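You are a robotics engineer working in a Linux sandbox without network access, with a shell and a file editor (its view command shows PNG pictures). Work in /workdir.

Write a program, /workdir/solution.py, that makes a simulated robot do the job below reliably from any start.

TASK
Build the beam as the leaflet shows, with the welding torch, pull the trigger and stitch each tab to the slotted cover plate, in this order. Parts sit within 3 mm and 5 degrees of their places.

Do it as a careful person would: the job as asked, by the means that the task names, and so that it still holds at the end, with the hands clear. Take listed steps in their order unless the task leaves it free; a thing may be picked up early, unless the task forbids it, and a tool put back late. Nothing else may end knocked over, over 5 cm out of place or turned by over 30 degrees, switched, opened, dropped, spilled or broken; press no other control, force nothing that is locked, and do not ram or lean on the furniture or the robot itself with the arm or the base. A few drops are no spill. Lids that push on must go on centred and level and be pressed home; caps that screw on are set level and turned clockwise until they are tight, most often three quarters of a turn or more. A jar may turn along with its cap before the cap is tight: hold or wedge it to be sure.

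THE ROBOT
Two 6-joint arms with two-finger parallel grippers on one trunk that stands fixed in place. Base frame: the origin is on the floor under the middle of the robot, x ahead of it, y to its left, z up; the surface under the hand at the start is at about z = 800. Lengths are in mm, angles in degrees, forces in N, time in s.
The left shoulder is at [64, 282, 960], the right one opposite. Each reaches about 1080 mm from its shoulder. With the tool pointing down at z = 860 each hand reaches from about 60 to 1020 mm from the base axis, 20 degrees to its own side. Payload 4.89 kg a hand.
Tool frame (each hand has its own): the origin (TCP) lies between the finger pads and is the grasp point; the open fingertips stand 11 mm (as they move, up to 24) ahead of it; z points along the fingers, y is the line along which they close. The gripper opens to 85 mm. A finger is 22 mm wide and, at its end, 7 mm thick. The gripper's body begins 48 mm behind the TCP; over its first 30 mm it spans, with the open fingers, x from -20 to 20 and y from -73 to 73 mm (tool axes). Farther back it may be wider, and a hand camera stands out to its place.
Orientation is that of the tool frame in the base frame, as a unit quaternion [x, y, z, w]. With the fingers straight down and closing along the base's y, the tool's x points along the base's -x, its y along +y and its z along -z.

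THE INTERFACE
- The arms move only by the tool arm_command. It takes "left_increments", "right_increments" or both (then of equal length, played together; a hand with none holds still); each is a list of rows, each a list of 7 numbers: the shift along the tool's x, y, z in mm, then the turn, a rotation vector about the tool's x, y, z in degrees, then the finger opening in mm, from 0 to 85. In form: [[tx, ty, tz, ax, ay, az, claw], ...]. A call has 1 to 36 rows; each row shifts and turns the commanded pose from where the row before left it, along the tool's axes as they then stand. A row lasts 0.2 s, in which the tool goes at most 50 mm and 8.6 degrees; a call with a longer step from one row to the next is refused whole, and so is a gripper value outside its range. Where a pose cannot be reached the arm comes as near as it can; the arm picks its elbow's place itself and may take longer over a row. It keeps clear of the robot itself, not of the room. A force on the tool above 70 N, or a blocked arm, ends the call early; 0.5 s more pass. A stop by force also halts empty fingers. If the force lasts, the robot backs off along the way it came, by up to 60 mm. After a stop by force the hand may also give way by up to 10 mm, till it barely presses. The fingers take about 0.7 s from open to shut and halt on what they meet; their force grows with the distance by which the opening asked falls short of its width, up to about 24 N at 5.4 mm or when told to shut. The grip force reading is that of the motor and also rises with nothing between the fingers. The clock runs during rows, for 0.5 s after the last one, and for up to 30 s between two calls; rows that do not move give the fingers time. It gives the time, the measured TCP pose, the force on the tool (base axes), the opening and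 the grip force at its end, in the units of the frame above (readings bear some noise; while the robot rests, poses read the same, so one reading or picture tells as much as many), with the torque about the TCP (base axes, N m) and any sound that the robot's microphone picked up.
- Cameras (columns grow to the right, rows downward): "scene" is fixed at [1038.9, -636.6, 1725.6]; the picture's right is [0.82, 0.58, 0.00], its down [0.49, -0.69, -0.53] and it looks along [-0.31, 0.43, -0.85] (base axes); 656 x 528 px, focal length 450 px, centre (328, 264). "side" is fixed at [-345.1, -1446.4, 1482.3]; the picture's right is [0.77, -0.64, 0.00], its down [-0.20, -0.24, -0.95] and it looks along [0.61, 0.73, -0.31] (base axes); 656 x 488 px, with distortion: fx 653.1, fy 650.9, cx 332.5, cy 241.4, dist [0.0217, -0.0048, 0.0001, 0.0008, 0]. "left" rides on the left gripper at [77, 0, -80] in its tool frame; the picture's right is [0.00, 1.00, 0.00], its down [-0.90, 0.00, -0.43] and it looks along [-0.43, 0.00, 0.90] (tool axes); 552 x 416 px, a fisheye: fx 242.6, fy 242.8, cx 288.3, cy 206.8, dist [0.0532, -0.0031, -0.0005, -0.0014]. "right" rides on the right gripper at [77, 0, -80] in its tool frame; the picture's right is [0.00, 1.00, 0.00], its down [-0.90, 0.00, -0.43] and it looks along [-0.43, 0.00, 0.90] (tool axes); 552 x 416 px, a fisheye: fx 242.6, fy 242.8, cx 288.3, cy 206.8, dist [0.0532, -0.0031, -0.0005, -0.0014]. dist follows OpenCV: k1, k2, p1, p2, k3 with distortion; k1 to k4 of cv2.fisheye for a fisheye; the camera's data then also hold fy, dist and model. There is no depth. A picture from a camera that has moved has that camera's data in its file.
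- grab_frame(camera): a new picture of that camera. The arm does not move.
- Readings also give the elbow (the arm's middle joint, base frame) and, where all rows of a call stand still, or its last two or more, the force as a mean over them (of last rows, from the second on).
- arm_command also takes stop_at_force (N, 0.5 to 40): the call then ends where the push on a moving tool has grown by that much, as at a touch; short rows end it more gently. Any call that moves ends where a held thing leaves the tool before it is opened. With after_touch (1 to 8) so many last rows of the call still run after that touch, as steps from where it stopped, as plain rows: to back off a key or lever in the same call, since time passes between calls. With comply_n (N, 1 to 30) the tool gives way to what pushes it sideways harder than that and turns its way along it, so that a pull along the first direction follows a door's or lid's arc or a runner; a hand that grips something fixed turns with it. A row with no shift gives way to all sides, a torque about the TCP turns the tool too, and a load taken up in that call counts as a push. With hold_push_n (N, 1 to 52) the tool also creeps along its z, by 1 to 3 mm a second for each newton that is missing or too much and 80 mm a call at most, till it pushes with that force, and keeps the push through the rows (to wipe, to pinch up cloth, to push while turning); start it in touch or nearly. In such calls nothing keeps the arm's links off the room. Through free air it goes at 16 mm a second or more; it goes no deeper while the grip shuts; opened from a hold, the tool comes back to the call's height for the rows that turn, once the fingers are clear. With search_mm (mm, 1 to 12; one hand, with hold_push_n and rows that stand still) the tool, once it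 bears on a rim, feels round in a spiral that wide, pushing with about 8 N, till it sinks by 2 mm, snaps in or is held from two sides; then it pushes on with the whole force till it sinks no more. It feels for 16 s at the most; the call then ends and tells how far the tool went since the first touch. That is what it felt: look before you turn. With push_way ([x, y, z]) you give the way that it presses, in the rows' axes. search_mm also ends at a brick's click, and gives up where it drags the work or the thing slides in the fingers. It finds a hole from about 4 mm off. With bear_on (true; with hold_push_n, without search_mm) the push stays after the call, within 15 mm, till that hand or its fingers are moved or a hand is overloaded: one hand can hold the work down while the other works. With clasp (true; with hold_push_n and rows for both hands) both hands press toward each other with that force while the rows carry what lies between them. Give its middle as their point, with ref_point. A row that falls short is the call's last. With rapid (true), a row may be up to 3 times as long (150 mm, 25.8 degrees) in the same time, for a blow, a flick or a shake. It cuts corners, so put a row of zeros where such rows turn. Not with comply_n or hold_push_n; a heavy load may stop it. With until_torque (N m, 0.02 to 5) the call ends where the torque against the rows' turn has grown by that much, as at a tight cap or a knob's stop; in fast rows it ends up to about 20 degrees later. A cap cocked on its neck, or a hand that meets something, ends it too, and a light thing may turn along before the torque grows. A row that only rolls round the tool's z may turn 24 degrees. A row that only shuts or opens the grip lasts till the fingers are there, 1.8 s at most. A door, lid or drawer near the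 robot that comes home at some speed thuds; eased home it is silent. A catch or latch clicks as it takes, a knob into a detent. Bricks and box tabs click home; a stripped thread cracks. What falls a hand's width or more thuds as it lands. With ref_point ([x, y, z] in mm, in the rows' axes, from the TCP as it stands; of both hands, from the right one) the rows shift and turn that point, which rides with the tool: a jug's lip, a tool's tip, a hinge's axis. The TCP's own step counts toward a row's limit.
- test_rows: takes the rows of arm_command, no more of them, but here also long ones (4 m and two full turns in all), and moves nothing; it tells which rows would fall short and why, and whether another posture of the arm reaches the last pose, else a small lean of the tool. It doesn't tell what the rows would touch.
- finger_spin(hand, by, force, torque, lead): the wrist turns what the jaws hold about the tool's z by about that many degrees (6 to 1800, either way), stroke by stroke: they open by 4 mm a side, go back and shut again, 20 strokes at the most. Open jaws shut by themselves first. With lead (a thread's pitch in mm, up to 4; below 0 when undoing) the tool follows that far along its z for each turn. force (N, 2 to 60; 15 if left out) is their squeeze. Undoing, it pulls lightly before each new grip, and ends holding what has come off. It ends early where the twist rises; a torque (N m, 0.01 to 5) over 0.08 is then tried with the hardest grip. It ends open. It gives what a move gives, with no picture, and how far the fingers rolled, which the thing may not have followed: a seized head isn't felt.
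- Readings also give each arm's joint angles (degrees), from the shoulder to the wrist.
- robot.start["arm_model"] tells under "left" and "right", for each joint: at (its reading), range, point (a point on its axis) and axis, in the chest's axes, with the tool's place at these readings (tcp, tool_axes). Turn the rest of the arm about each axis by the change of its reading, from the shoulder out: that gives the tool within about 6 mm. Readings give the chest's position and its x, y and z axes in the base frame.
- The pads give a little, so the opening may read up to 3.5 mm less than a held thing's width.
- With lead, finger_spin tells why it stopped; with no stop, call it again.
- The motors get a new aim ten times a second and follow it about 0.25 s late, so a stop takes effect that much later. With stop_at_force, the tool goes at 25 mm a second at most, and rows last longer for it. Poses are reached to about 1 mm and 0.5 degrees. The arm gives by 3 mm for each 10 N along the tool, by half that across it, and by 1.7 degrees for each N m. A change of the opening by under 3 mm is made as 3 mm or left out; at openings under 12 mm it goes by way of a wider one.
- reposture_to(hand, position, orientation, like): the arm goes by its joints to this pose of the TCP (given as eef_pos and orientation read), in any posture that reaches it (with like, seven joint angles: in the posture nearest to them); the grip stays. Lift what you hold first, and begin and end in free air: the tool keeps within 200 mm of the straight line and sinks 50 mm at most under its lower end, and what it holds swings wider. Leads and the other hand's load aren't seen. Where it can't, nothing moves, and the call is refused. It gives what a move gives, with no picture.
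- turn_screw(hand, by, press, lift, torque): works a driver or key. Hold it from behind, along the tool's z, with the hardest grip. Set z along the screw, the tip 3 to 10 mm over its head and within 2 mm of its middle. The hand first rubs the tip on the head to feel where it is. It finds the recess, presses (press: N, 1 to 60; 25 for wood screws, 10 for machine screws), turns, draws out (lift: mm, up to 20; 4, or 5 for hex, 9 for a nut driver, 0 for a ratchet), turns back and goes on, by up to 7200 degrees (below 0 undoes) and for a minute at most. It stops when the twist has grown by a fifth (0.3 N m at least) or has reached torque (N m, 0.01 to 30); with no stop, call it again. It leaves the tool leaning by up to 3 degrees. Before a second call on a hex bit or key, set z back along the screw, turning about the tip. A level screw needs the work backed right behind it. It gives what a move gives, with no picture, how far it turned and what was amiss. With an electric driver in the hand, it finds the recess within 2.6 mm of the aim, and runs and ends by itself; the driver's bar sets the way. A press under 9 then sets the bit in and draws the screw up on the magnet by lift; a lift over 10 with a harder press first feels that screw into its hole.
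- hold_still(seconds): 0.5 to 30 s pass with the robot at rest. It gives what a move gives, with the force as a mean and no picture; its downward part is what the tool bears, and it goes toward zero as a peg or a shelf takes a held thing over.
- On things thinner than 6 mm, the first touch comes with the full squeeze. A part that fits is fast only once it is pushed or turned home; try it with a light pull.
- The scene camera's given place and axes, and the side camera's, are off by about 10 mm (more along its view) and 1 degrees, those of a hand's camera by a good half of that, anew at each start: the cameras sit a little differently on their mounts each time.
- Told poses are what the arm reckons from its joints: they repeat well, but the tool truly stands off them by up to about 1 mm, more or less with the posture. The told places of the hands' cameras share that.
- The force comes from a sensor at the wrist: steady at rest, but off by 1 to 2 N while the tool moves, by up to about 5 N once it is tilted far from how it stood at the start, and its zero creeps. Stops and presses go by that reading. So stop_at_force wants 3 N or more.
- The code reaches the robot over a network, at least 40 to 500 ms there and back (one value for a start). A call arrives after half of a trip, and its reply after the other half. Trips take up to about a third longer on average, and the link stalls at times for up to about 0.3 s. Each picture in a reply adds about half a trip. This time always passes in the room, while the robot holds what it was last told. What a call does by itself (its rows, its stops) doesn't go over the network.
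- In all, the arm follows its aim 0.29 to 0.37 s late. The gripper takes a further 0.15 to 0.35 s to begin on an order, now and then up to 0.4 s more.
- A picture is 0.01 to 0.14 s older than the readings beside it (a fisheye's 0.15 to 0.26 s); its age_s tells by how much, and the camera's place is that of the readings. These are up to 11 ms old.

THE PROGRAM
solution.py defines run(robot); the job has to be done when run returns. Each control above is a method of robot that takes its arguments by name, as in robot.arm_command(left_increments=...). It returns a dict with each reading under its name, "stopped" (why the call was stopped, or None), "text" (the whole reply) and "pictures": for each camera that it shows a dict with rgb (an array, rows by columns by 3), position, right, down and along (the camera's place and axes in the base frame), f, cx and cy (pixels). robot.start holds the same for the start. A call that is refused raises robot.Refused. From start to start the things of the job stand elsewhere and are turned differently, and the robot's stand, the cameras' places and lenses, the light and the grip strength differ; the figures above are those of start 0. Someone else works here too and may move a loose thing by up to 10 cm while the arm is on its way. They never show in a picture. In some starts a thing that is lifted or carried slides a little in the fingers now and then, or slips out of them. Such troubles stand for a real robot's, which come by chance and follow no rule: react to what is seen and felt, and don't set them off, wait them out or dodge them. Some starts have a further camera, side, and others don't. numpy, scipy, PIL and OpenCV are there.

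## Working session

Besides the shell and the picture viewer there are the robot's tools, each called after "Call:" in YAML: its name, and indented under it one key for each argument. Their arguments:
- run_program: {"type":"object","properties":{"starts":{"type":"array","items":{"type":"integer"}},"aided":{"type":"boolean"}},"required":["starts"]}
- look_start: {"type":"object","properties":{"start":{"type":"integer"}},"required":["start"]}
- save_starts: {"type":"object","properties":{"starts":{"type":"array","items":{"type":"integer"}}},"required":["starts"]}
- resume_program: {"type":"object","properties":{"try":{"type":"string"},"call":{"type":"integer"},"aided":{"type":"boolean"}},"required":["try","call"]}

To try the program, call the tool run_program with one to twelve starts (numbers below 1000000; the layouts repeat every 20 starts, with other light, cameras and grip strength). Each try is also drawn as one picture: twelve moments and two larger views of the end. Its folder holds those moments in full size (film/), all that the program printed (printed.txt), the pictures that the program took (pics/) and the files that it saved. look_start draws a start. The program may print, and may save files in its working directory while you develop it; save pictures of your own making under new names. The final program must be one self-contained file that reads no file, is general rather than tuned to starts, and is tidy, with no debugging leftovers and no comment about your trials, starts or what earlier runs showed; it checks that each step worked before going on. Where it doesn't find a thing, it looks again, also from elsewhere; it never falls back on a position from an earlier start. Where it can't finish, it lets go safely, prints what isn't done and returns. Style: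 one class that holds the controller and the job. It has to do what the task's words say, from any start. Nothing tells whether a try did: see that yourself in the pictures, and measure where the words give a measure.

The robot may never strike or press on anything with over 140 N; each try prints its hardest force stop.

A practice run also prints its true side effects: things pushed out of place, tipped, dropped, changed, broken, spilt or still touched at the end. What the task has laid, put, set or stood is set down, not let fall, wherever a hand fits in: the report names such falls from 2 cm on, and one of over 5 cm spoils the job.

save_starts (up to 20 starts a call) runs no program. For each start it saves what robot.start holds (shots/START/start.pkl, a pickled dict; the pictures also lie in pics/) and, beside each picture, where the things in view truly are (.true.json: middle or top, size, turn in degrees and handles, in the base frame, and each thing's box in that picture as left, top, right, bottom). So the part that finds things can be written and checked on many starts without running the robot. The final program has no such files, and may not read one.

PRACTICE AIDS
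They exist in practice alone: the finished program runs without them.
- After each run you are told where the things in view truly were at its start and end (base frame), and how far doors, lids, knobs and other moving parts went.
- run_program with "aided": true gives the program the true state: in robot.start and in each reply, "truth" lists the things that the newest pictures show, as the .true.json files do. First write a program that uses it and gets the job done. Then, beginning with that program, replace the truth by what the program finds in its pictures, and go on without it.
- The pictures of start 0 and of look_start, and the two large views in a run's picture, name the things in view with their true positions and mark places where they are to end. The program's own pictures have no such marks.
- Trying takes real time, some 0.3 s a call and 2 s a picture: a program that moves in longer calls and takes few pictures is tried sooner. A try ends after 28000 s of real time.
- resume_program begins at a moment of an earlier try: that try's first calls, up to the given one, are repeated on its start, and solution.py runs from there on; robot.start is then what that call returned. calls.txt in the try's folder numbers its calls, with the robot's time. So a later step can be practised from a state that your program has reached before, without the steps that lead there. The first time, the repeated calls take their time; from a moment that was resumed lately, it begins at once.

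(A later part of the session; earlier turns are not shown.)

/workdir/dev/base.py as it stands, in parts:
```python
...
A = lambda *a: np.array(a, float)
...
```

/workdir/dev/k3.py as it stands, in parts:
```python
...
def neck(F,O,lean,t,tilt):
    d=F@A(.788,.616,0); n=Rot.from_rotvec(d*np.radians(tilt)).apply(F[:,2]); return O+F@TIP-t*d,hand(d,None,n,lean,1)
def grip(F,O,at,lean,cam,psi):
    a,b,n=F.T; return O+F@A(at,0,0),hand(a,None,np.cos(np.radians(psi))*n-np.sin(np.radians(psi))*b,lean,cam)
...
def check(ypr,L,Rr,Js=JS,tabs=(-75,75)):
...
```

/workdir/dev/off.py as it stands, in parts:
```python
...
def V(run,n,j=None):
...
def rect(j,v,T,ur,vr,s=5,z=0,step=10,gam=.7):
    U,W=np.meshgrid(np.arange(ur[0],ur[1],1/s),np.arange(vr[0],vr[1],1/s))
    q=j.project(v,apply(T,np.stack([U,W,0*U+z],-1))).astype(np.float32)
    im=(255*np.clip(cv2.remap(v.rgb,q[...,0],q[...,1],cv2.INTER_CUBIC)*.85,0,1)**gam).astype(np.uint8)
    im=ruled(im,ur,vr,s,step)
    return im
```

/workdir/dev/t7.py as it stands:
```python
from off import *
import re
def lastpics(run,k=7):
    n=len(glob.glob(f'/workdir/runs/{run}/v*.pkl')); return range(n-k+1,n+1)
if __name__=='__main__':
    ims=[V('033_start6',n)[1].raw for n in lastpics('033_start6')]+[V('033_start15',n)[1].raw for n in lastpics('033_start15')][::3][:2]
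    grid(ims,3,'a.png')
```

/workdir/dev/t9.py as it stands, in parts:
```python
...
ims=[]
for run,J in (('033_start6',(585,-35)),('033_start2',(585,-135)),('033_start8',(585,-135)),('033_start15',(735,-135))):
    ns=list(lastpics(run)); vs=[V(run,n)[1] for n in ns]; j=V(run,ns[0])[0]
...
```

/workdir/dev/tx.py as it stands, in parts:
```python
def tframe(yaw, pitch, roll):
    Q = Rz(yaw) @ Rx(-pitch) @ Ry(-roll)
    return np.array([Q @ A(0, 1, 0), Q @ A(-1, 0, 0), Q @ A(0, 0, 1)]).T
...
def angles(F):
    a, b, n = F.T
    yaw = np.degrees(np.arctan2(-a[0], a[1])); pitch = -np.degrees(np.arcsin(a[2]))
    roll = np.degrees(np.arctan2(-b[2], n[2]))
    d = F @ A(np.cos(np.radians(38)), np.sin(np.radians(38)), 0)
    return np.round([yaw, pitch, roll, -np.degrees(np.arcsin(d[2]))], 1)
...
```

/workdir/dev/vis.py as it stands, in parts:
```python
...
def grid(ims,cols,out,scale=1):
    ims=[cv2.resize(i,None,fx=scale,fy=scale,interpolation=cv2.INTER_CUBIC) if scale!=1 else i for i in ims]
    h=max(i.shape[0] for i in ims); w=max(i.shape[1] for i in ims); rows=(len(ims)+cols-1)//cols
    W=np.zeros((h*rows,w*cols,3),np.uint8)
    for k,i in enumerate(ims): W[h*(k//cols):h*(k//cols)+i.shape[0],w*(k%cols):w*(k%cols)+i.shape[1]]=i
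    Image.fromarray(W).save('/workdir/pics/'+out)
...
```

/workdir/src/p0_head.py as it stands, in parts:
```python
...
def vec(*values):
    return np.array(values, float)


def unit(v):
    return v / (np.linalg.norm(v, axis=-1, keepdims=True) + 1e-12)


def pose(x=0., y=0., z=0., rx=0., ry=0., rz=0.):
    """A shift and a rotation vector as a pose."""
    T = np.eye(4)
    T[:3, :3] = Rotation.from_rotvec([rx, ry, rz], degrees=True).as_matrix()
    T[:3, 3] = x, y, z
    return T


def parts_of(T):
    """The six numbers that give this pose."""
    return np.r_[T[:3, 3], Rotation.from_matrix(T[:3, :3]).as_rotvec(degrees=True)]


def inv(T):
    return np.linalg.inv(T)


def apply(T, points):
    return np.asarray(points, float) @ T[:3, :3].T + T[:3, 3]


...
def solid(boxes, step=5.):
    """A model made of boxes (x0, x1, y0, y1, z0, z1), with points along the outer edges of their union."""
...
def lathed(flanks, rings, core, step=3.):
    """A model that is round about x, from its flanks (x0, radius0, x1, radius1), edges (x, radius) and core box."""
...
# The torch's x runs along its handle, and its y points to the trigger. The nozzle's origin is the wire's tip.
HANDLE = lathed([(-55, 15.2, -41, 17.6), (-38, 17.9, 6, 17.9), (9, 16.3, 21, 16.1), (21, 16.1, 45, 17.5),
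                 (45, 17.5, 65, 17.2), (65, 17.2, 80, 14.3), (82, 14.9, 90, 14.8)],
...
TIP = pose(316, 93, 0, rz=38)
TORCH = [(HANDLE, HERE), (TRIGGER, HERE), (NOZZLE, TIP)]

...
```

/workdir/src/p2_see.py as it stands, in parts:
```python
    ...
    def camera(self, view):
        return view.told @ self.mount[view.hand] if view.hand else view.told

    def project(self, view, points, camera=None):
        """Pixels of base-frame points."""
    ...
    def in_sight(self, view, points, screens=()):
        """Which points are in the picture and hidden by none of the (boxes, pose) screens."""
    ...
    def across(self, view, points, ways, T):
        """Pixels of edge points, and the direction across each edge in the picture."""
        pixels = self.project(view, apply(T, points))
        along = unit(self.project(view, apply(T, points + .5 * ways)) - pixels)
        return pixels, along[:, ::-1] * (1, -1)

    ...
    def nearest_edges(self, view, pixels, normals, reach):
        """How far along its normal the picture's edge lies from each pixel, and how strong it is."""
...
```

View /workdir/pics/a.png

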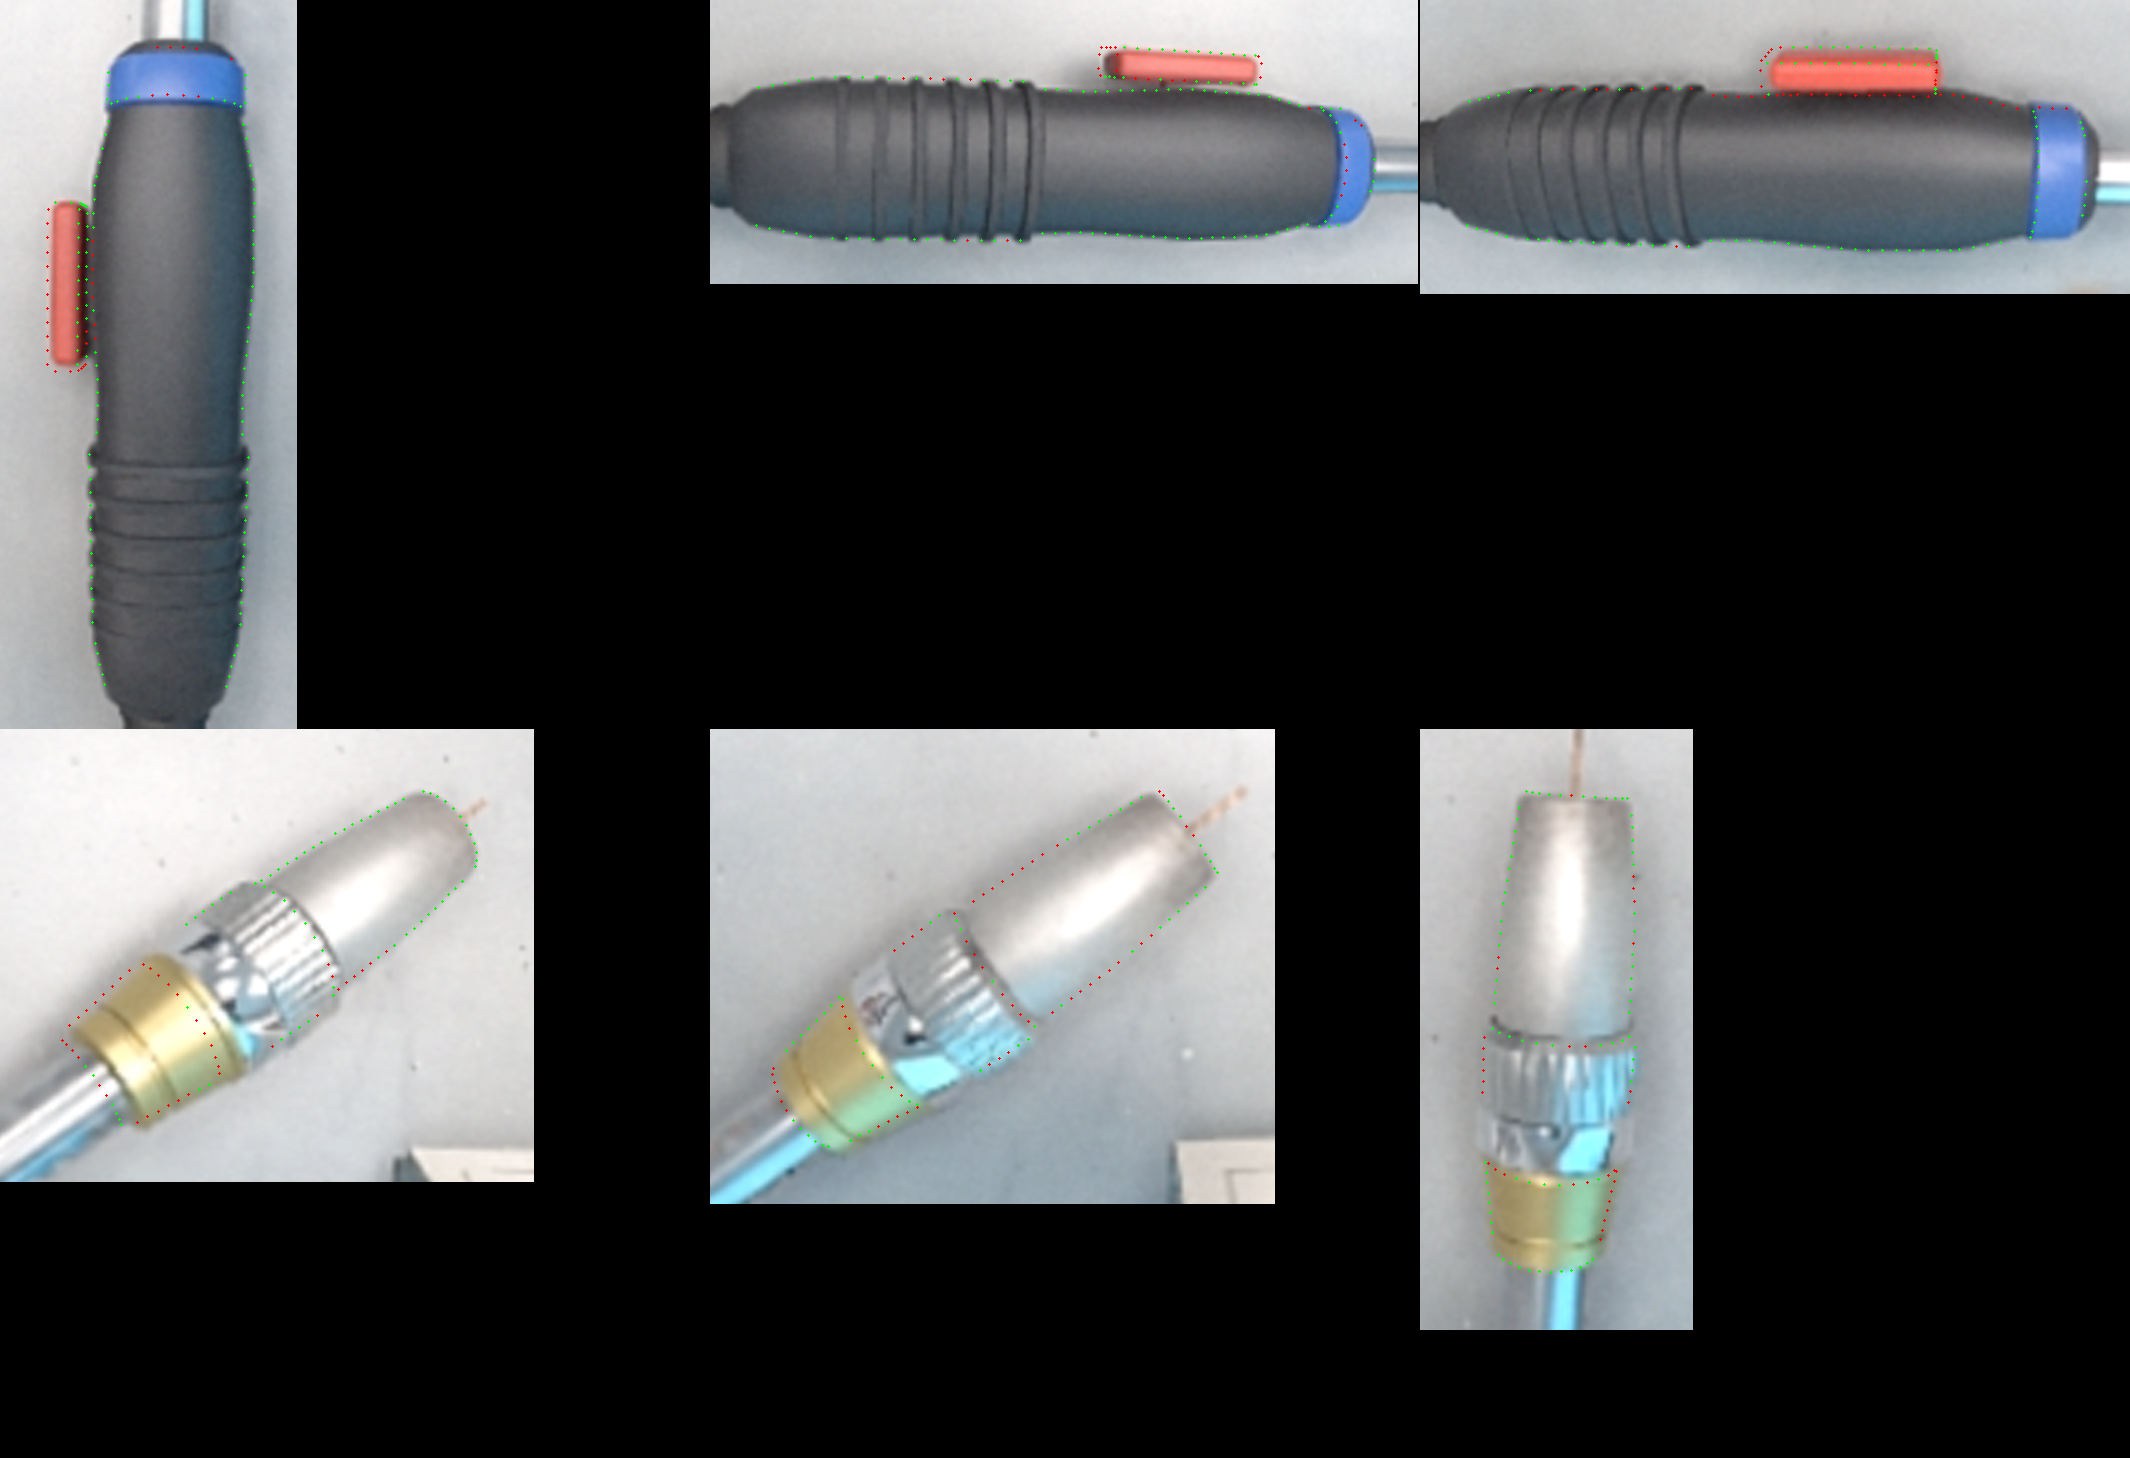

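```bash
cd /workdir; cat > dev/t10.py <<'E'
from off import *
from t7 import lastpics
RUNS=(('033_start6',(585,-35)),('033_start2',(585,-135)),('033_start8',(585,-135)),('033_start15',(735,-135)))
turn=np.radians(np.arange(0,360,10)); circ=np.stack([0*turn,np.cos(turn),np.sin(turn)],1)
def edges(eye,flanks,rings,ell=1):
    P,W,O,G=[],[],[],[]; S=vec(1,1,ell); eye=eye/S
    for g,(x,r) in enumerate(rings):
        p=vec(x,0,0)+r*circ; P.append(p); W.append(np.cross(vec(1,0,0),circ)); O.append((unit(eye-p)*circ).sum(1)>.2); G+=[g]*len(p)
    for g,(x0,r0,x1,r1) in enumerate(flanks):
        k=(np.arange(8)+.5)[:,None]/8; x=x0+k*(x1-x0); r=r0+k*(r1-r0); sl=(r1-r0)/(x1-x0)
        tw=unit(eye*(0,1,1)); lean=(r+sl*(eye[0]-x))/np.hypot(eye[1],eye[2])
        for s in (-1,1):
            out=lean*tw+s*np.sqrt(1-lean**2)*np.cross(vec(1,0,0),tw); P.append(x*vec(1,0,0)+r*out); W.append(vec(1,0,0)+sl*out); O.append(np.ones(8,bool)); G+=[10+g]*8
    return np.concatenate(P)*S,np.concatenate(W)*S,np.concatenate(O),np.array(G)
def nozzle(q,eye):
    return edges(eye,[(-89,q[0],-77,q[1]),(-64,q[2],-54,q[3]),(-49,q[4],-33,q[5]),(-33,q[5],-15,q[6])],[(q[7],q[8]),(q[9],q[10]),(q[11],q[12]),(-13,q[13])])
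def handle(q,eye):
    P,W,O,G=edges(eye,[(-54,q[0],-42,q[1]),(9,q[2],21,q[3]),(21,q[3],45,q[4]),(45,q[4],65,q[5]),(65,q[5],79,q[6]),(83,q[7],89,q[7])],[(81.5,q[8]),(q[9],q[10])],q[11])
    k=(np.arange(8)+.5)/8; B=[]
    for b in (q[14],q[15]):
        for n in (q[16],-q[16]): B.append((np.stack([q[12]+2+k*(q[13]-q[12]-4),0*k+b,0*k+n],1),vec(1,0,0),(b==q[15] and (n>0 or eye[1]>b+25)) or (b==q[14] and n>0)))
    for a in (q[12],q[13]): B.append((np.stack([0*k+a,q[14]+1+k*(q[15]-q[14]-2),0*k+q[16]],1),vec(0,1,0),abs(eye[0]-a)<30 or (eye[0]-a)*(a-43)<0))
    for g,(p,w,o) in enumerate(B): P=np.r_[P,p]; W=np.r_[W,[w]*8]; O=np.r_[O,[o]*8]; G=np.r_[G,[20+g]*8]
    return P,W,O,G
def run(f,q0,sel,T0f,reaches):
    q0=vec(*q0); data=[]
    for r,J in RUNS:
        ns=list(lastpics(r)); data.append((V(r,ns[0])[0],[V(r,ns[i])[1] for i in sel],T0f(J)))
    x=np.r_[q0,np.zeros(24)]; n=len(q0)
    for reach in reaches:
        M=[]
        for i,(j,vs,T0) in enumerate(data):
            T=T0@pose(*x[n+6*i:n+6*i+6])
            for v in vs:
                P,W,O,G=f(x[:n],apply(inv(T),j.camera(v)[:3,3])); O=O&j.in_sight(v,apply(T,P))
                px,nr=j.across(v,P[O],W[O],T); off,st=j.nearest_edges(v,px,nr,reach)
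                M.append((i,j,v,O,nr,(px*nr).sum(1)+off,np.clip((st-.025)/.08,0,1),G[O]))
        def res(x,raw=False):
            o=[]
            for i,j,v,O,nr,e,w,G in M:
                T=data[i][2]@pose(*x[n+6*i:n+6*i+6]); P=f(x[:n],apply(inv(T),j.camera(v)[:3,3]))[0][O]
                o.append(((j.project(v,apply(T,P))*nr).sum(1)-e)*(1 if raw else w))
            return np.concatenate(o+([] if raw else [(x[:n]-q0)*.05,x[n:]*.05]))
        x=least_squares(res,x,loss='cauchy',f_scale=.25*reach,max_nfev=6).x
    r=res(x,True); G=np.concatenate([m[7] for m in M]); w=np.concatenate([m[6] for m in M])
    print(x[:n]); print({int(g):(round(np.mean((abs(r[G==g])<.7)&(w[G==g]>.15)),2)) for g in np.unique(G)})
    out=[data[i][2]@pose(*x[n+6*i:n+6*i+6]) for i in range(4)]
    for T,(r,J) in zip(out,RUNS): print(parts_of(inv(pose(J[0]+197,J[1]-276,818,rz=87.7))@T))
    return out,data
N,d=run(nozzle,[10,11.8,12.7,13,11.5,11,9, -93.5,9, -74,12, -51,12, 8.8],(4,5,6),lambda J:pose(J[0]+197,J[1]-276,813,rz=87.7)@pose(316.5,93.3,0,rz=38.2),(4,3,3,2,2,2))
H,_=run(handle,[15.3,17.5,16.3,16.1,17.5,17.2,14.5,14.9,13,92,11,.9,25.5,59.5,20,26,6.5],(1,2,3,4),lambda J:pose(J[0]+197,J[1]-276,816.5,rz=87.7),(3,3,2,2,2))
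pickle.dump((N,H),open('torchfit.pkl','wb'))
ims=[]
for (j,vs,_),T in zip(d,N): ims+=[rect(j,v,T,(-22,8),(-8,12),16,gam=1,step=2) for v in vs[1:]]
grid(ims,4,'a.png')
E
cd dev; time python t10.py
```

```text
[ 10.48  11.98  13.7   13.61  11.39  10.95   9.13 -92.84   8.38 -72.84  12.35 -50.54   9.38   8.54]
{0: np.float64(0.86), 1: np.float64(0.77), 2: np.float64(0.87), 3: np.float64(0.82), 10: np.float64(0.84), 11: np.float64(0.56), 12: np.float64(0.64), 13: np.float64(0.84)}
[316.31  93.11  -5.19   2.87   2.79  38.24]
[316.29  92.8   -4.8   -0.71   1.5   38.15]
[315.56  93.37  -4.71  -0.43   1.29  38.31]
[315.5   93.13  -4.54  -4.33   0.93  38.2 ]
[15.29 17.33 16.45 16.19 17.95 17.53 14.79 14.98 14.67 91.5  13.68  1.07 26.22 61.41 19.79 25.78  5.06]
{0: np.float64(0.58), 1: np.float64(0.65), 10: np.float64(0.96), 11: np.float64(0.9), 12: np.float64(0.82), 13: np.float64(0.75), 14: np.float64(1.0), 15: np.float64(0.99), 20: np.float64(0.77), 22: np.float64(0.77), 23: np.float64(1.0), 24: np.float64(0.91), 25: np.float64(0.98)}
[-0.93  0.07 -1.76 -2.36  0.11  0.3 ]
[-1.28  0.07 -2.04 -0.93  0.02  0.18]
[-1.71  0.51 -1.68 -1.12 -0.06  0.25]
[-2.08  0.33 -0.97 -0.14 -0.07  0.24]
real	0m50.154s
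user	0m54.783s
sys	0m0.292s
```

View /workdir/pics/a.png

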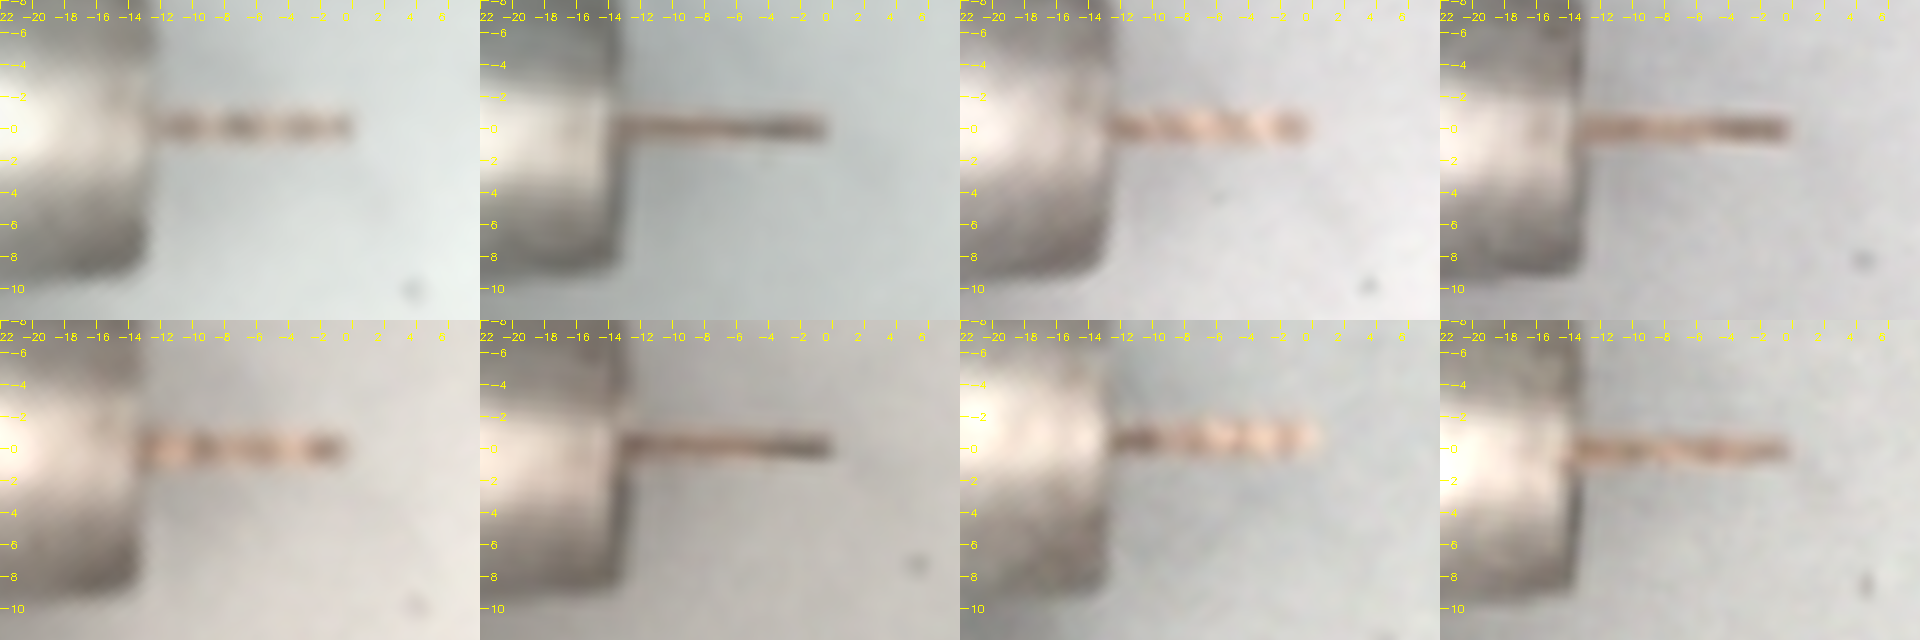

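```bash
cd /workdir; python - <<'E'
s=open('src/p0_head.py').read()
a=s.index("HANDLE = lathed"); b=s.index("TORCH = [")
s=s[:a]+"""HANDLE = lathed([(-54, 15.3, -42, 17.4), (9, 16.5, 21, 16.2), (21, 16.2, 45, 18), (45, 18, 65, 17.6),
                 (65, 17.6, 79, 14.8), (83, 15, 89, 15)], [(81.5, 14.7), (91.5, 13.7)], (-58, 92, -11, 11, -11, 11))
TRIGGER = solid([(26.2, 61.4, 19.8, 25.8, -5, 5)], 3)
NOZZLE = lathed([(-89, 10.5, -77, 12), (-64, 13.7, -54, 13.6), (-49, 11.4, -33, 11), (-33, 11, -15, 9.1)],
                [(-92.8, 8.4), (-72.8, 12.3), (-13, 8.6)], (-92, -14, -5, 5, -5, 5), 2)
TIP = pose(317.8, 91.5, 0, rz=38)
"""+s[b:]
open('src/p0_head.py','w').write(s)
E
cat > dev/k4.py <<'E'
from k3 import *
def g2(F,O):
    P,R=grip(F,O,38,0,1,0); return P+23*R[:,2],R
JS=[A(685,-185,0),A(735,-135,0),A(585,-135,0),A(585,-35,0),A(685,15,0)]
for ypr in ((-3,42,18),(10,42,18),(-15,42,18),(-8,36,25),(5,36,25),(-8,32,28),(0,47,12)):
    print(ypr,angles(tframe(*ypr))[3],'H',-tframe(*ypr)@TIP)
    for lean in (0,8,15):
        w,a,b=check(ypr,lambda F,O:neck(F,O,lean,104,0),g2,JS)
        print('  neck',lean,w,a[3:6],b[3:6],a[9:],b[9:])
E
cd dev; python k4.py; python -c "
from kin import *
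print(M['left']['range'],M['right']['range'])"
```

```text
(-3, 42, 18) 42.0 H [  76. -218.  234.]
  neck 0 {'extl': 763, 'extr': 732, 'zl': 902, 'zr': 902, 'gap': 63, 'leaf': 124, 'err': 0} [145.  53. -31.] [168.  68.  -5.] [ 93. 130.  76.] [137. 135. 113.]
  neck 8 {'extl': 785, 'extr': 732, 'zl': 902, 'zr': 902, 'gap': 53, 'leaf': 125, 'err': 0} [129.  57. -34.] [154.  69.  -8.] [ 93. 130.  76.] [137. 135. 113.]
  neck 15 {'extl': 809, 'extr': 732, 'zl': 902, 'zr': 902, 'gap': 44, 'leaf': 125, 'err': 0} [112.  62. -36.] [143.  70. -10.] [ 93. 130.  76.] [137. 135. 113.]
(10, 42, 18) 42.0 H [ 123. -195.  234.]
  neck 0 {'extl': 752, 'extr': 736, 'zl': 902, 'zr': 902, 'gap': 63, 'leaf': 116, 'err': 0} [151.  60. -16.] [177.  77.   6.] [107. 124.  62.] [147. 134.  95.]
  neck 8 {'extl': 773, 'extr': 736, 'zl': 902, 'zr': 902, 'gap': 53, 'leaf': 117, 'err': 0} [137.  63. -20.] [162.  77.   4.] [107. 124.  62.] [147. 134.  95.]
  neck 15 {'extl': 795, 'extr': 736, 'zl': 902, 'zr': 902, 'gap': 44, 'leaf': 117, 'err': 0} [122.  66. -22.] [150.  76.   2.] [107. 124.  62.] [147. 134.  95.]
(-15, 42, 18) 42.0 H [  29. -229.  234.]
  neck 0 {'extl': 776, 'extr': 733, 'zl': 902, 'zr': 902, 'gap': 63, 'leaf': 133, 'err': 0} [135.  48. -45.] [159.  60. -16.] [ 80. 133.  91.] [126. 135. 130.]
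  neck 8 {'extl': 799, 'extr': 733, 'zl': 902, 'zr': 902, 'gap': 53, 'leaf': 130, 'err': 0} [119.  54. -48.] [146.  63. -20.] [ 80. 133.  91.] [126. 135. 130.]
  neck 15 {'extl': 823, 'extr': 733, 'zl': 902, 'zr': 902, 'gap': 44, 'leaf': 128, 'err': 103} [ 96.  60. -49.] [135.  66. -22.] [ 80. 133.  91.] [126. 135. 130.]
(-8, 36, 25) 42.4 H [  50. -240.  219.]
  neck 0 {'extl': 760, 'extr': 676, 'zl': 902, 'zr': 902, 'gap': 63, 'leaf': 132, 'err': 0} [146.  59. -32.] [171.  75.  -9.] [110. 124.  76.] [147. 133. 113.]
  neck 8 {'extl': 783, 'extr': 676, 'zl': 902, 'zr': 902, 'gap': 53, 'leaf': 133, 'err': 0} [131.  64. -35.] [158.  77. -10.] [110. 124.  76.] [147. 133. 113.]
  neck 15 {'extl': 806, 'extr': 676, 'zl': 902, 'zr': 902, 'gap': 44, 'leaf': 133, 'err': 0} [115.  69. -36.] [147.  78. -12.] [110. 124.  76.] [147. 133. 113.]
(5, 36, 25) 42.4 H [ 103. -223.  219.]
  neck 0 {'extl': 756, 'extr': 686, 'zl': 902, 'zr': 902, 'gap': 63, 'leaf': 122, 'err': 0} [150.  67. -19.] [177.  85.   2.] [122. 117.  63.] [156. 130.  95.]
  neck 8 {'extl': 777, 'extr': 686, 'zl': 902, 'zr': 902, 'gap': 53, 'leaf': 123, 'err': 0} [135.  70. -21.] [164.  85.   1.] [122. 117.  63.] [156. 130.  95.]
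  neck 15 {'extl': 800, 'extr': 686, 'zl': 902, 'zr': 902, 'gap': 44, 'leaf': 123, 'err': 0} [120.  73. -23.] [152.  84.   1.] [122. 117.  63.] [156. 130.  95.]
(-8, 32, 28) 41.5 H [  46. -252.  206.]
  neck 0 {'extl': 761, 'extr': 646, 'zl': 902, 'zr': 902, 'gap': 63, 'leaf': 134, 'err': 0} [146.  64. -32.] [173.  81.  -9.] [121. 118.  74.] [154. 130. 109.]
  neck 8 {'extl': 783, 'extr': 646, 'zl': 902, 'zr': 902, 'gap': 53, 'leaf': 134, 'err': 0} [131.  70. -33.] [160.  83. -10.] [121. 118.  74.] [154. 130. 109.]
  neck 15 {'extl': 807, 'extr': 646, 'zl': 902, 'zr': 902, 'gap': 44, 'leaf': 135, 'err': 0} [115.  74. -34.] [150.  84. -10.] [121. 118.  74.] [154. 130. 109.]
(0, 47, 12) 41.6 H [  90. -199.  245.]
  neck 0 {'extl': 766, 'extr': 777, 'zl': 902, 'zr': 902, 'gap': 63, 'leaf': 120, 'err': 0} [144.  46. -31.] [167.  61.  -3.] [ 76. 136.  79.] [127. 138. 117.]
  neck 8 {'extl': 788, 'extr': 777, 'zl': 902, 'zr': 902, 'gap': 53, 'leaf': 120, 'err': 0} [127.  51. -36.] [152.  62.  -7.] [ 76. 136.  79.] [127. 138. 117.]
  neck 15 {'extl': 811, 'extr': 777, 'zl': 902, 'zr': 902, 'gap': 44, 'leaf': 117, 'err': 0} [109.  56. -38.] [140.  63. -11.] [ 76. 136.  79.] [127. 138. 117.]
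[[-170.0, 170.0], [-95.0, 112.0], [0.0, 0.0], [2.0, 164.0], [-66.0, 273.0], [-170.0, 170.0], [-175.0, 175.0]] [[-170.0, 170.0], [-95.0, 112.0], [0.0, 0.0], [2.0, 164.0], [-66.0, 273.0], [-170.0, 170.0], [-175.0, 175.0]]
```

```bash
cd /workdir; cat dev/glow.py dev/beads.py; for f in 13 14 15 16 17 18; do echo "-- e$f"; cat dev/e$f.py | cut -c1-260; done; ls runs/*/snap_bead.pkl; grep -il "arc\|crackl\|buzz\|hiss" runs/*/printed.txt
```

```text
import sys,glob; sys.path.insert(0,'/workdir/dev')
from vis import *
run=sys.argv[1]; ims=[]
for f in sorted(glob.glob(f'/workdir/runs/{run}/snap_s*.pkl')):
    p=pickle.load(open(f,'rb'))['pic']; q=proj(p,[636,-150,857]).astype(int)
    ims.append(cv2.resize(p['rgb'][q[1]-45:q[1]+35,q[0]-40:q[0]+40],None,fx=4,fy=4,interpolation=cv2.INTER_CUBIC))
grid(ims,6,'glow.png',1)
import sys; sys.path.insert(0,'/workdir/dev')
from vis import *
run=sys.argv[1]
p=load(run,'bead')['pic']; q=load(run,'bead2')['pic']
ims=[ro(p,(636,-135,857),(0,1,0),(1,0,0),(-50,50),(-35,35),6),ro(q,(636,-235,857),(0,1,0),(1,0,0),(-50,50),(-35,35),6)][::-1]
ims.append(np.ascontiguousarray(load(run,'panel')['pic']['rgb'][::-1,::-1]))
grid(ims,3,'beads.png',1)
-- e13
def run(robot):
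    b = TX(robot); b.quiet = True
    B = ('left', 'right'); C = ('scene', 'left')
    b.take(0, 15, 1)
    b.carry(b.O + A(0, 0, 25), tframe(0, -8, 0)); b.rep('up')
    b.carry(A(635 + 130, -185 - 170, 850), tframe(10, -14, 0)); b.rep('stage')
    b.carry(A(635 + 130, -185 - 170, 836), tframe(10, -14, 0), step=3, still=2); b.rep('stage low')
    P, R = b.neck(-10, deep=2)
    b.go('left', P - 110 * R[:, 2], R, g=55); b.snap('left', 'pre'); b.rep('left near', C)
    P, R = b.neck(-10, deep=2)
    b.go('left', P, R, step=15, still=1); print(b.pose('left')[0] - P)
    b.go('left', g=0, still=5); b.rep('left grips', C)
    b.go('right', g=62, still=4); b.rep('right open', C)
    R = hand(*b.F.T, 35, 1); T = b.O + b.F @ A(44, 2, 0) - 5 * R[:, 2]
    b.go('right', T, R, step=10, turn=5, still=1); b.rep('right moved', C)
    b.go('right', g=0, still=5); b.rep('right grips', C); b.wrench()
    b.snap('scene', 'g')
    for p, r, z in ((-5, 5, 930), (10, 10, 910), (25, 15, 900), (40, 20, 900), (55, 25, 900)):
        b.tip_to((650, -109, z), tframe(5, p, r), hands=B, still=3); b.rep('p%d' % p, C); b.wrench()
    P, R = b.neck(25, deep=2)
    print('pivot', P - b.pose('left')[0])
    b.go('left', b.aim['left'][0], Rot.from_rotvec(b.aim['left'][1][:, 1] * np.radians(35)).as_matrix() @ b.aim['left'][1], turn=3, still=2)
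    print(np.degrees(Rot.from_matrix(R.T @ b.aim['left'][1]).as_rotvec()))
    b.rep('pivoted', C); b.wrench()
    b.snap('scene', 'a0'); b.snap('side', 'as0'); b.snap('right', 'r0'); b.snap('left', 'l0')
-- e14
def run(robot):
    b = TX(robot); b.quiet = True
    B = ('left', 'right'); C = ('scene', 'left')
    b.both_on()
    for y, p, r in ((-109, 8, 25), (-160, 16, 28), (-210, 24, 30), (-259, 33, 32)):
        b.tip_to((627, y, 885), tframe(0, p, r), hands=B, still=1); b.est(C)
        b.tip_to((627, y, 875), tframe(0, p, r), hands=B, still=1); b.rep('y%d' % y, C); b.wrench()
        b.path([(A(627, y, 858), 3), (A(627, y, 858), 3), (A(645, y, 858), 18), (A(645, y, 858), 2), (A(645, y, 885), 2)], B)
        b.snap('scene', 's%d' % -y); b.rep('after', C)
    b.inspect2()
-- e15
def run(robot):
    b = TX(robot); b.quiet = True
    B = ('left', 'right'); C = ('scene',)
    b.adopt((709, -262, 1150), tframe(0, 48, 32)); b.rep('start')
    log = []
    def meas():
        F = np.zeros(3); M = np.zeros(3)
        for h in B:
            f = np.array(b.last[h + '_force']); F += f
            M += np.array(b.last[h + '_torque']) + np.cross((b.pose(h)[0] - b.O) / 1000, f)
        return F, M
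    T = (645, -109, 890)
    for y, p, r in ((0, 48, 32), (12, 48, 32), (24, 48, 32), (24, 48, 20), (12, 48, 20), (0, 48, 20), (-12, 48, 20), (-12, 48, 32), (0, 48, 32), (0, 58, 32), (0, 58, 20), (0, 66, 10), (0, 48, 32), (0, 40, 40)):
        b.tip_to(T, tframe(y, p, r), hands=B, still=4); txt = b.last['text']
        m = meas(); e = max(np.linalg.norm(b.pose(h)[0] - b.aim[h][0]) for h in B)
        b.est(C); log.append((dict(b.aim), b.O.copy(), b.F.copy(), m))
        if e > 15: print('short', y, p, r, txt[:1500]); break
    b.grip = {h: 70 for h in B}; b.both(dict(b.aim), 1, still=8)
    for aim, O, F, m in log[::-1]:
        b.both(aim, 10, still=4); b.O = O
        f0, m0 = meas(); f, mm = m[0] - f0, m[1] - m0
        print(angles(F), 'F', (F.T @ f).round(1), 'M abn', (F.T @ mm).round(2), 'M xyz', mm.round(2), 'off', (F.T @ m0).round(2))
-- e16
def run(robot):
    b = TX(robot); b.quiet = True
    B = ('left', 'right')
    b.adopt((770, -360, 836), tframe(8.3, -7.5, -2.3)); b.state('start')
    for y, p, r, z in ((5, -5, 5, 930), (3, 5, 20, 910), (0, 12, 35, 900), 'pivot', (-5, 18, 50, 900), (-5, 22, 60, 900), (-10, 22, 70, 900), (-10, 18, 80, 900), (-10, 15, 90, 900), (0, 15, 90, 900)) if 0 else ():
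        pass
    for q in ((5, -5, 5, 930), (3, 5, 20, 910), (0, 12, 35, 900), 'pivot', (-5, 18, 50, 900), (-5, 22, 60, 900), (-10, 22, 70, 900), (-10, 18, 80, 900), (-10, 15, 90, 900), (0, 15, 90, 900)):
        if q == 'pivot': b.pivot('left', 35)
        else: b.tip_to((640, -109, q[3]), tframe(*q[:3]), hands=B, still=3)
        if not b.state(str(q)): break
-- e17
def run(robot):
    b = TX(robot); b.quiet = True
    b.adopt((770, -360, 836), tframe(8.3, -7.5, -2.3)); b.state('start'); print(b.last['right_finger_force'], b.last['left_finger_force'])
    a = b.F[:, 0].copy()
    def show(t):
        r = b.last; f = lambda h, k: (b.F.T @ np.array(r[h + k]))
        print(t, 'w', r['right_grip_width'], r['left_grip_width'], 'Fr', f('right', '_force').round(0), 'Fl', f('left', '_force').round(0), 'Tr', f('right', '_torque').round(2), 'Tl', f('left', '_torque').round(2), extra(r))
    # twist the right hand about the handle
    def twist(deg):
        p, R = b.aim['right']; c = b.O + b.F @ A(44, 0, 0); Q = Rot.from_rotvec(b.F[:, 0] * np.radians(deg)).as_matrix()
        b.go('right', c + Q @ (p - c), Q @ R, turn=2, still=2)
    for d in (5, 5, 5, 5, -5, -5, -5, -5): twist(d); b.state('tw%d' % d)
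    for i in range(7):
        b.go('right', b.aim['right'][0] - 4 * a, step=2, still=2); show('pull%d' % i)
    b.state('end')
-- e18
def run(robot):
    b = TX(robot); b.quiet = True
    B = ('left', 'right'); C = ('scene', 'left')
    b.both_on()
    y = -109
    for i, (p, r) in enumerate(((18, 28), (23, 30), (29, 31), (35, 32), (42, 33))):
        b.tip_to((627, y, 885), tframe(-4, p, r), hands=B, still=1); b.est(C)
        b.tip_to((627, y, 868), tframe(-4, p, r), hands=B, still=1); b.est(C)
        b.tip_to((627, y, 864), hands=B, still=1, n=1); b.rep('at', C)
        b.path([(A(627, y, 856.5), 3), (A(627, y, 856.5), 3), (A(645, y, 856.5), 18), (A(645, y, 856.5), 2), (A(660, y, 900), 3)], B)
        b.snap('scene', 's%d' % i)
    b.inspect2()
runs/011_start0/snap_bead.pkl
runs/013_start0/snap_bead.pkl
runs/015_start0/snap_bead.pkl
runs/020_start0/snap_bead.pkl
runs/021_start0/snap_bead.pkl
runs/022_start0/snap_bead.pkl
runs/023_start0/snap_bead.pkl
```

```bash
cd /workdir; for r in 020 021 022 023; do echo "== $r"; sed -n '/^def run/,$p' runs/${r}_start0/solution.py | cut -c1-230; grep -E "^at|PATH" runs/${r}_start0/printed.txt | cut -c1-130 | head -8; python dev/beads.py ${r}_start0; cp pics/beads.png pics/beads$r.png; done; python - <<'E'
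import cv2,numpy as np
cv2.imwrite('/workdir/pics/a.png',np.vstack([cv2.imread(f'/workdir/pics/beads{r}.png')[:420,:1200] for r in ('020','021','022','023')]))
E
```

```text
== 020
def run(robot):
    b = TX(robot); b.quiet = True
    B = ('left', 'right'); C = ('scene', 'left')
    b.both_on()
    y = -109
    for i, (p, r) in enumerate(((18, 28), (23, 30), (29, 31), (35, 32), (42, 33))):
        b.tip_to((627, y, 885), tframe(-4, p, r), hands=B, still=1); b.est(C)
        b.tip_to((627, y, 868), tframe(-4, p, r), hands=B, still=1); b.est(C)
        b.tip_to((627, y, 864), hands=B, still=1, n=1); b.rep('at', C)
        b.path([(A(627, y, 856.5), 3), (A(627, y, 856.5), 3), (A(645, y, 856.5), 18), (A(645, y, 856.5), 2), (A(660, y, 900), 3)], B)
        b.snap('scene', 's%d' % i)
    b.inspect2()
at ypr,el [-3.9 17.5 27.4 30.5] tip [ 627. -109.  865.] slip [-0. -0. -0.] seen oro w 35.6 39.5 F [3.2, -7.1, -16.5] [-1.6, 8.2, 7
at ypr,el [-3.9 23.  29.4 35.9] tip [ 627. -109.  864.] slip [ 0. -0. -0.] seen oro w 35.6 40.0 F [2.2, -5.6, -15.8] [-0.3, 7.6, 6
at ypr,el [-4.5 29.2 31.3 41.6] tip [ 628. -109.  863.] slip [-1.  0. -0.] seen oro w 35.6 40.0 F [3.9, -6.3, -15.2] [-2.0, 7.9, 5
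at ypr,el [-3.9 34.9 32.  45.9] tip [ 627. -108.  865.] slip [ 0. -0. -0.] seen oro w 35.6 40.0 F [2.6, -7.8, -15.3] [-0.6, 7.3, 5
at ypr,el [-4.1 42.  33.2 51.1] tip [ 626. -109.  864.] slip [0. 0. 0.] seen oro w 36.1 40.0 F [3.5, -8.1, -14.0] [-0.4, 8.1, 3.7]
== 021
def run(robot):
    b = TX(robot); b.quiet = True
    b.inspect3()
== 022
def run(robot):
    b = TX(robot); b.quiet = True
    b.inspect3()
== 023
def run(robot):
    b = TX(robot); b.quiet = True
    b.inspect3()
```

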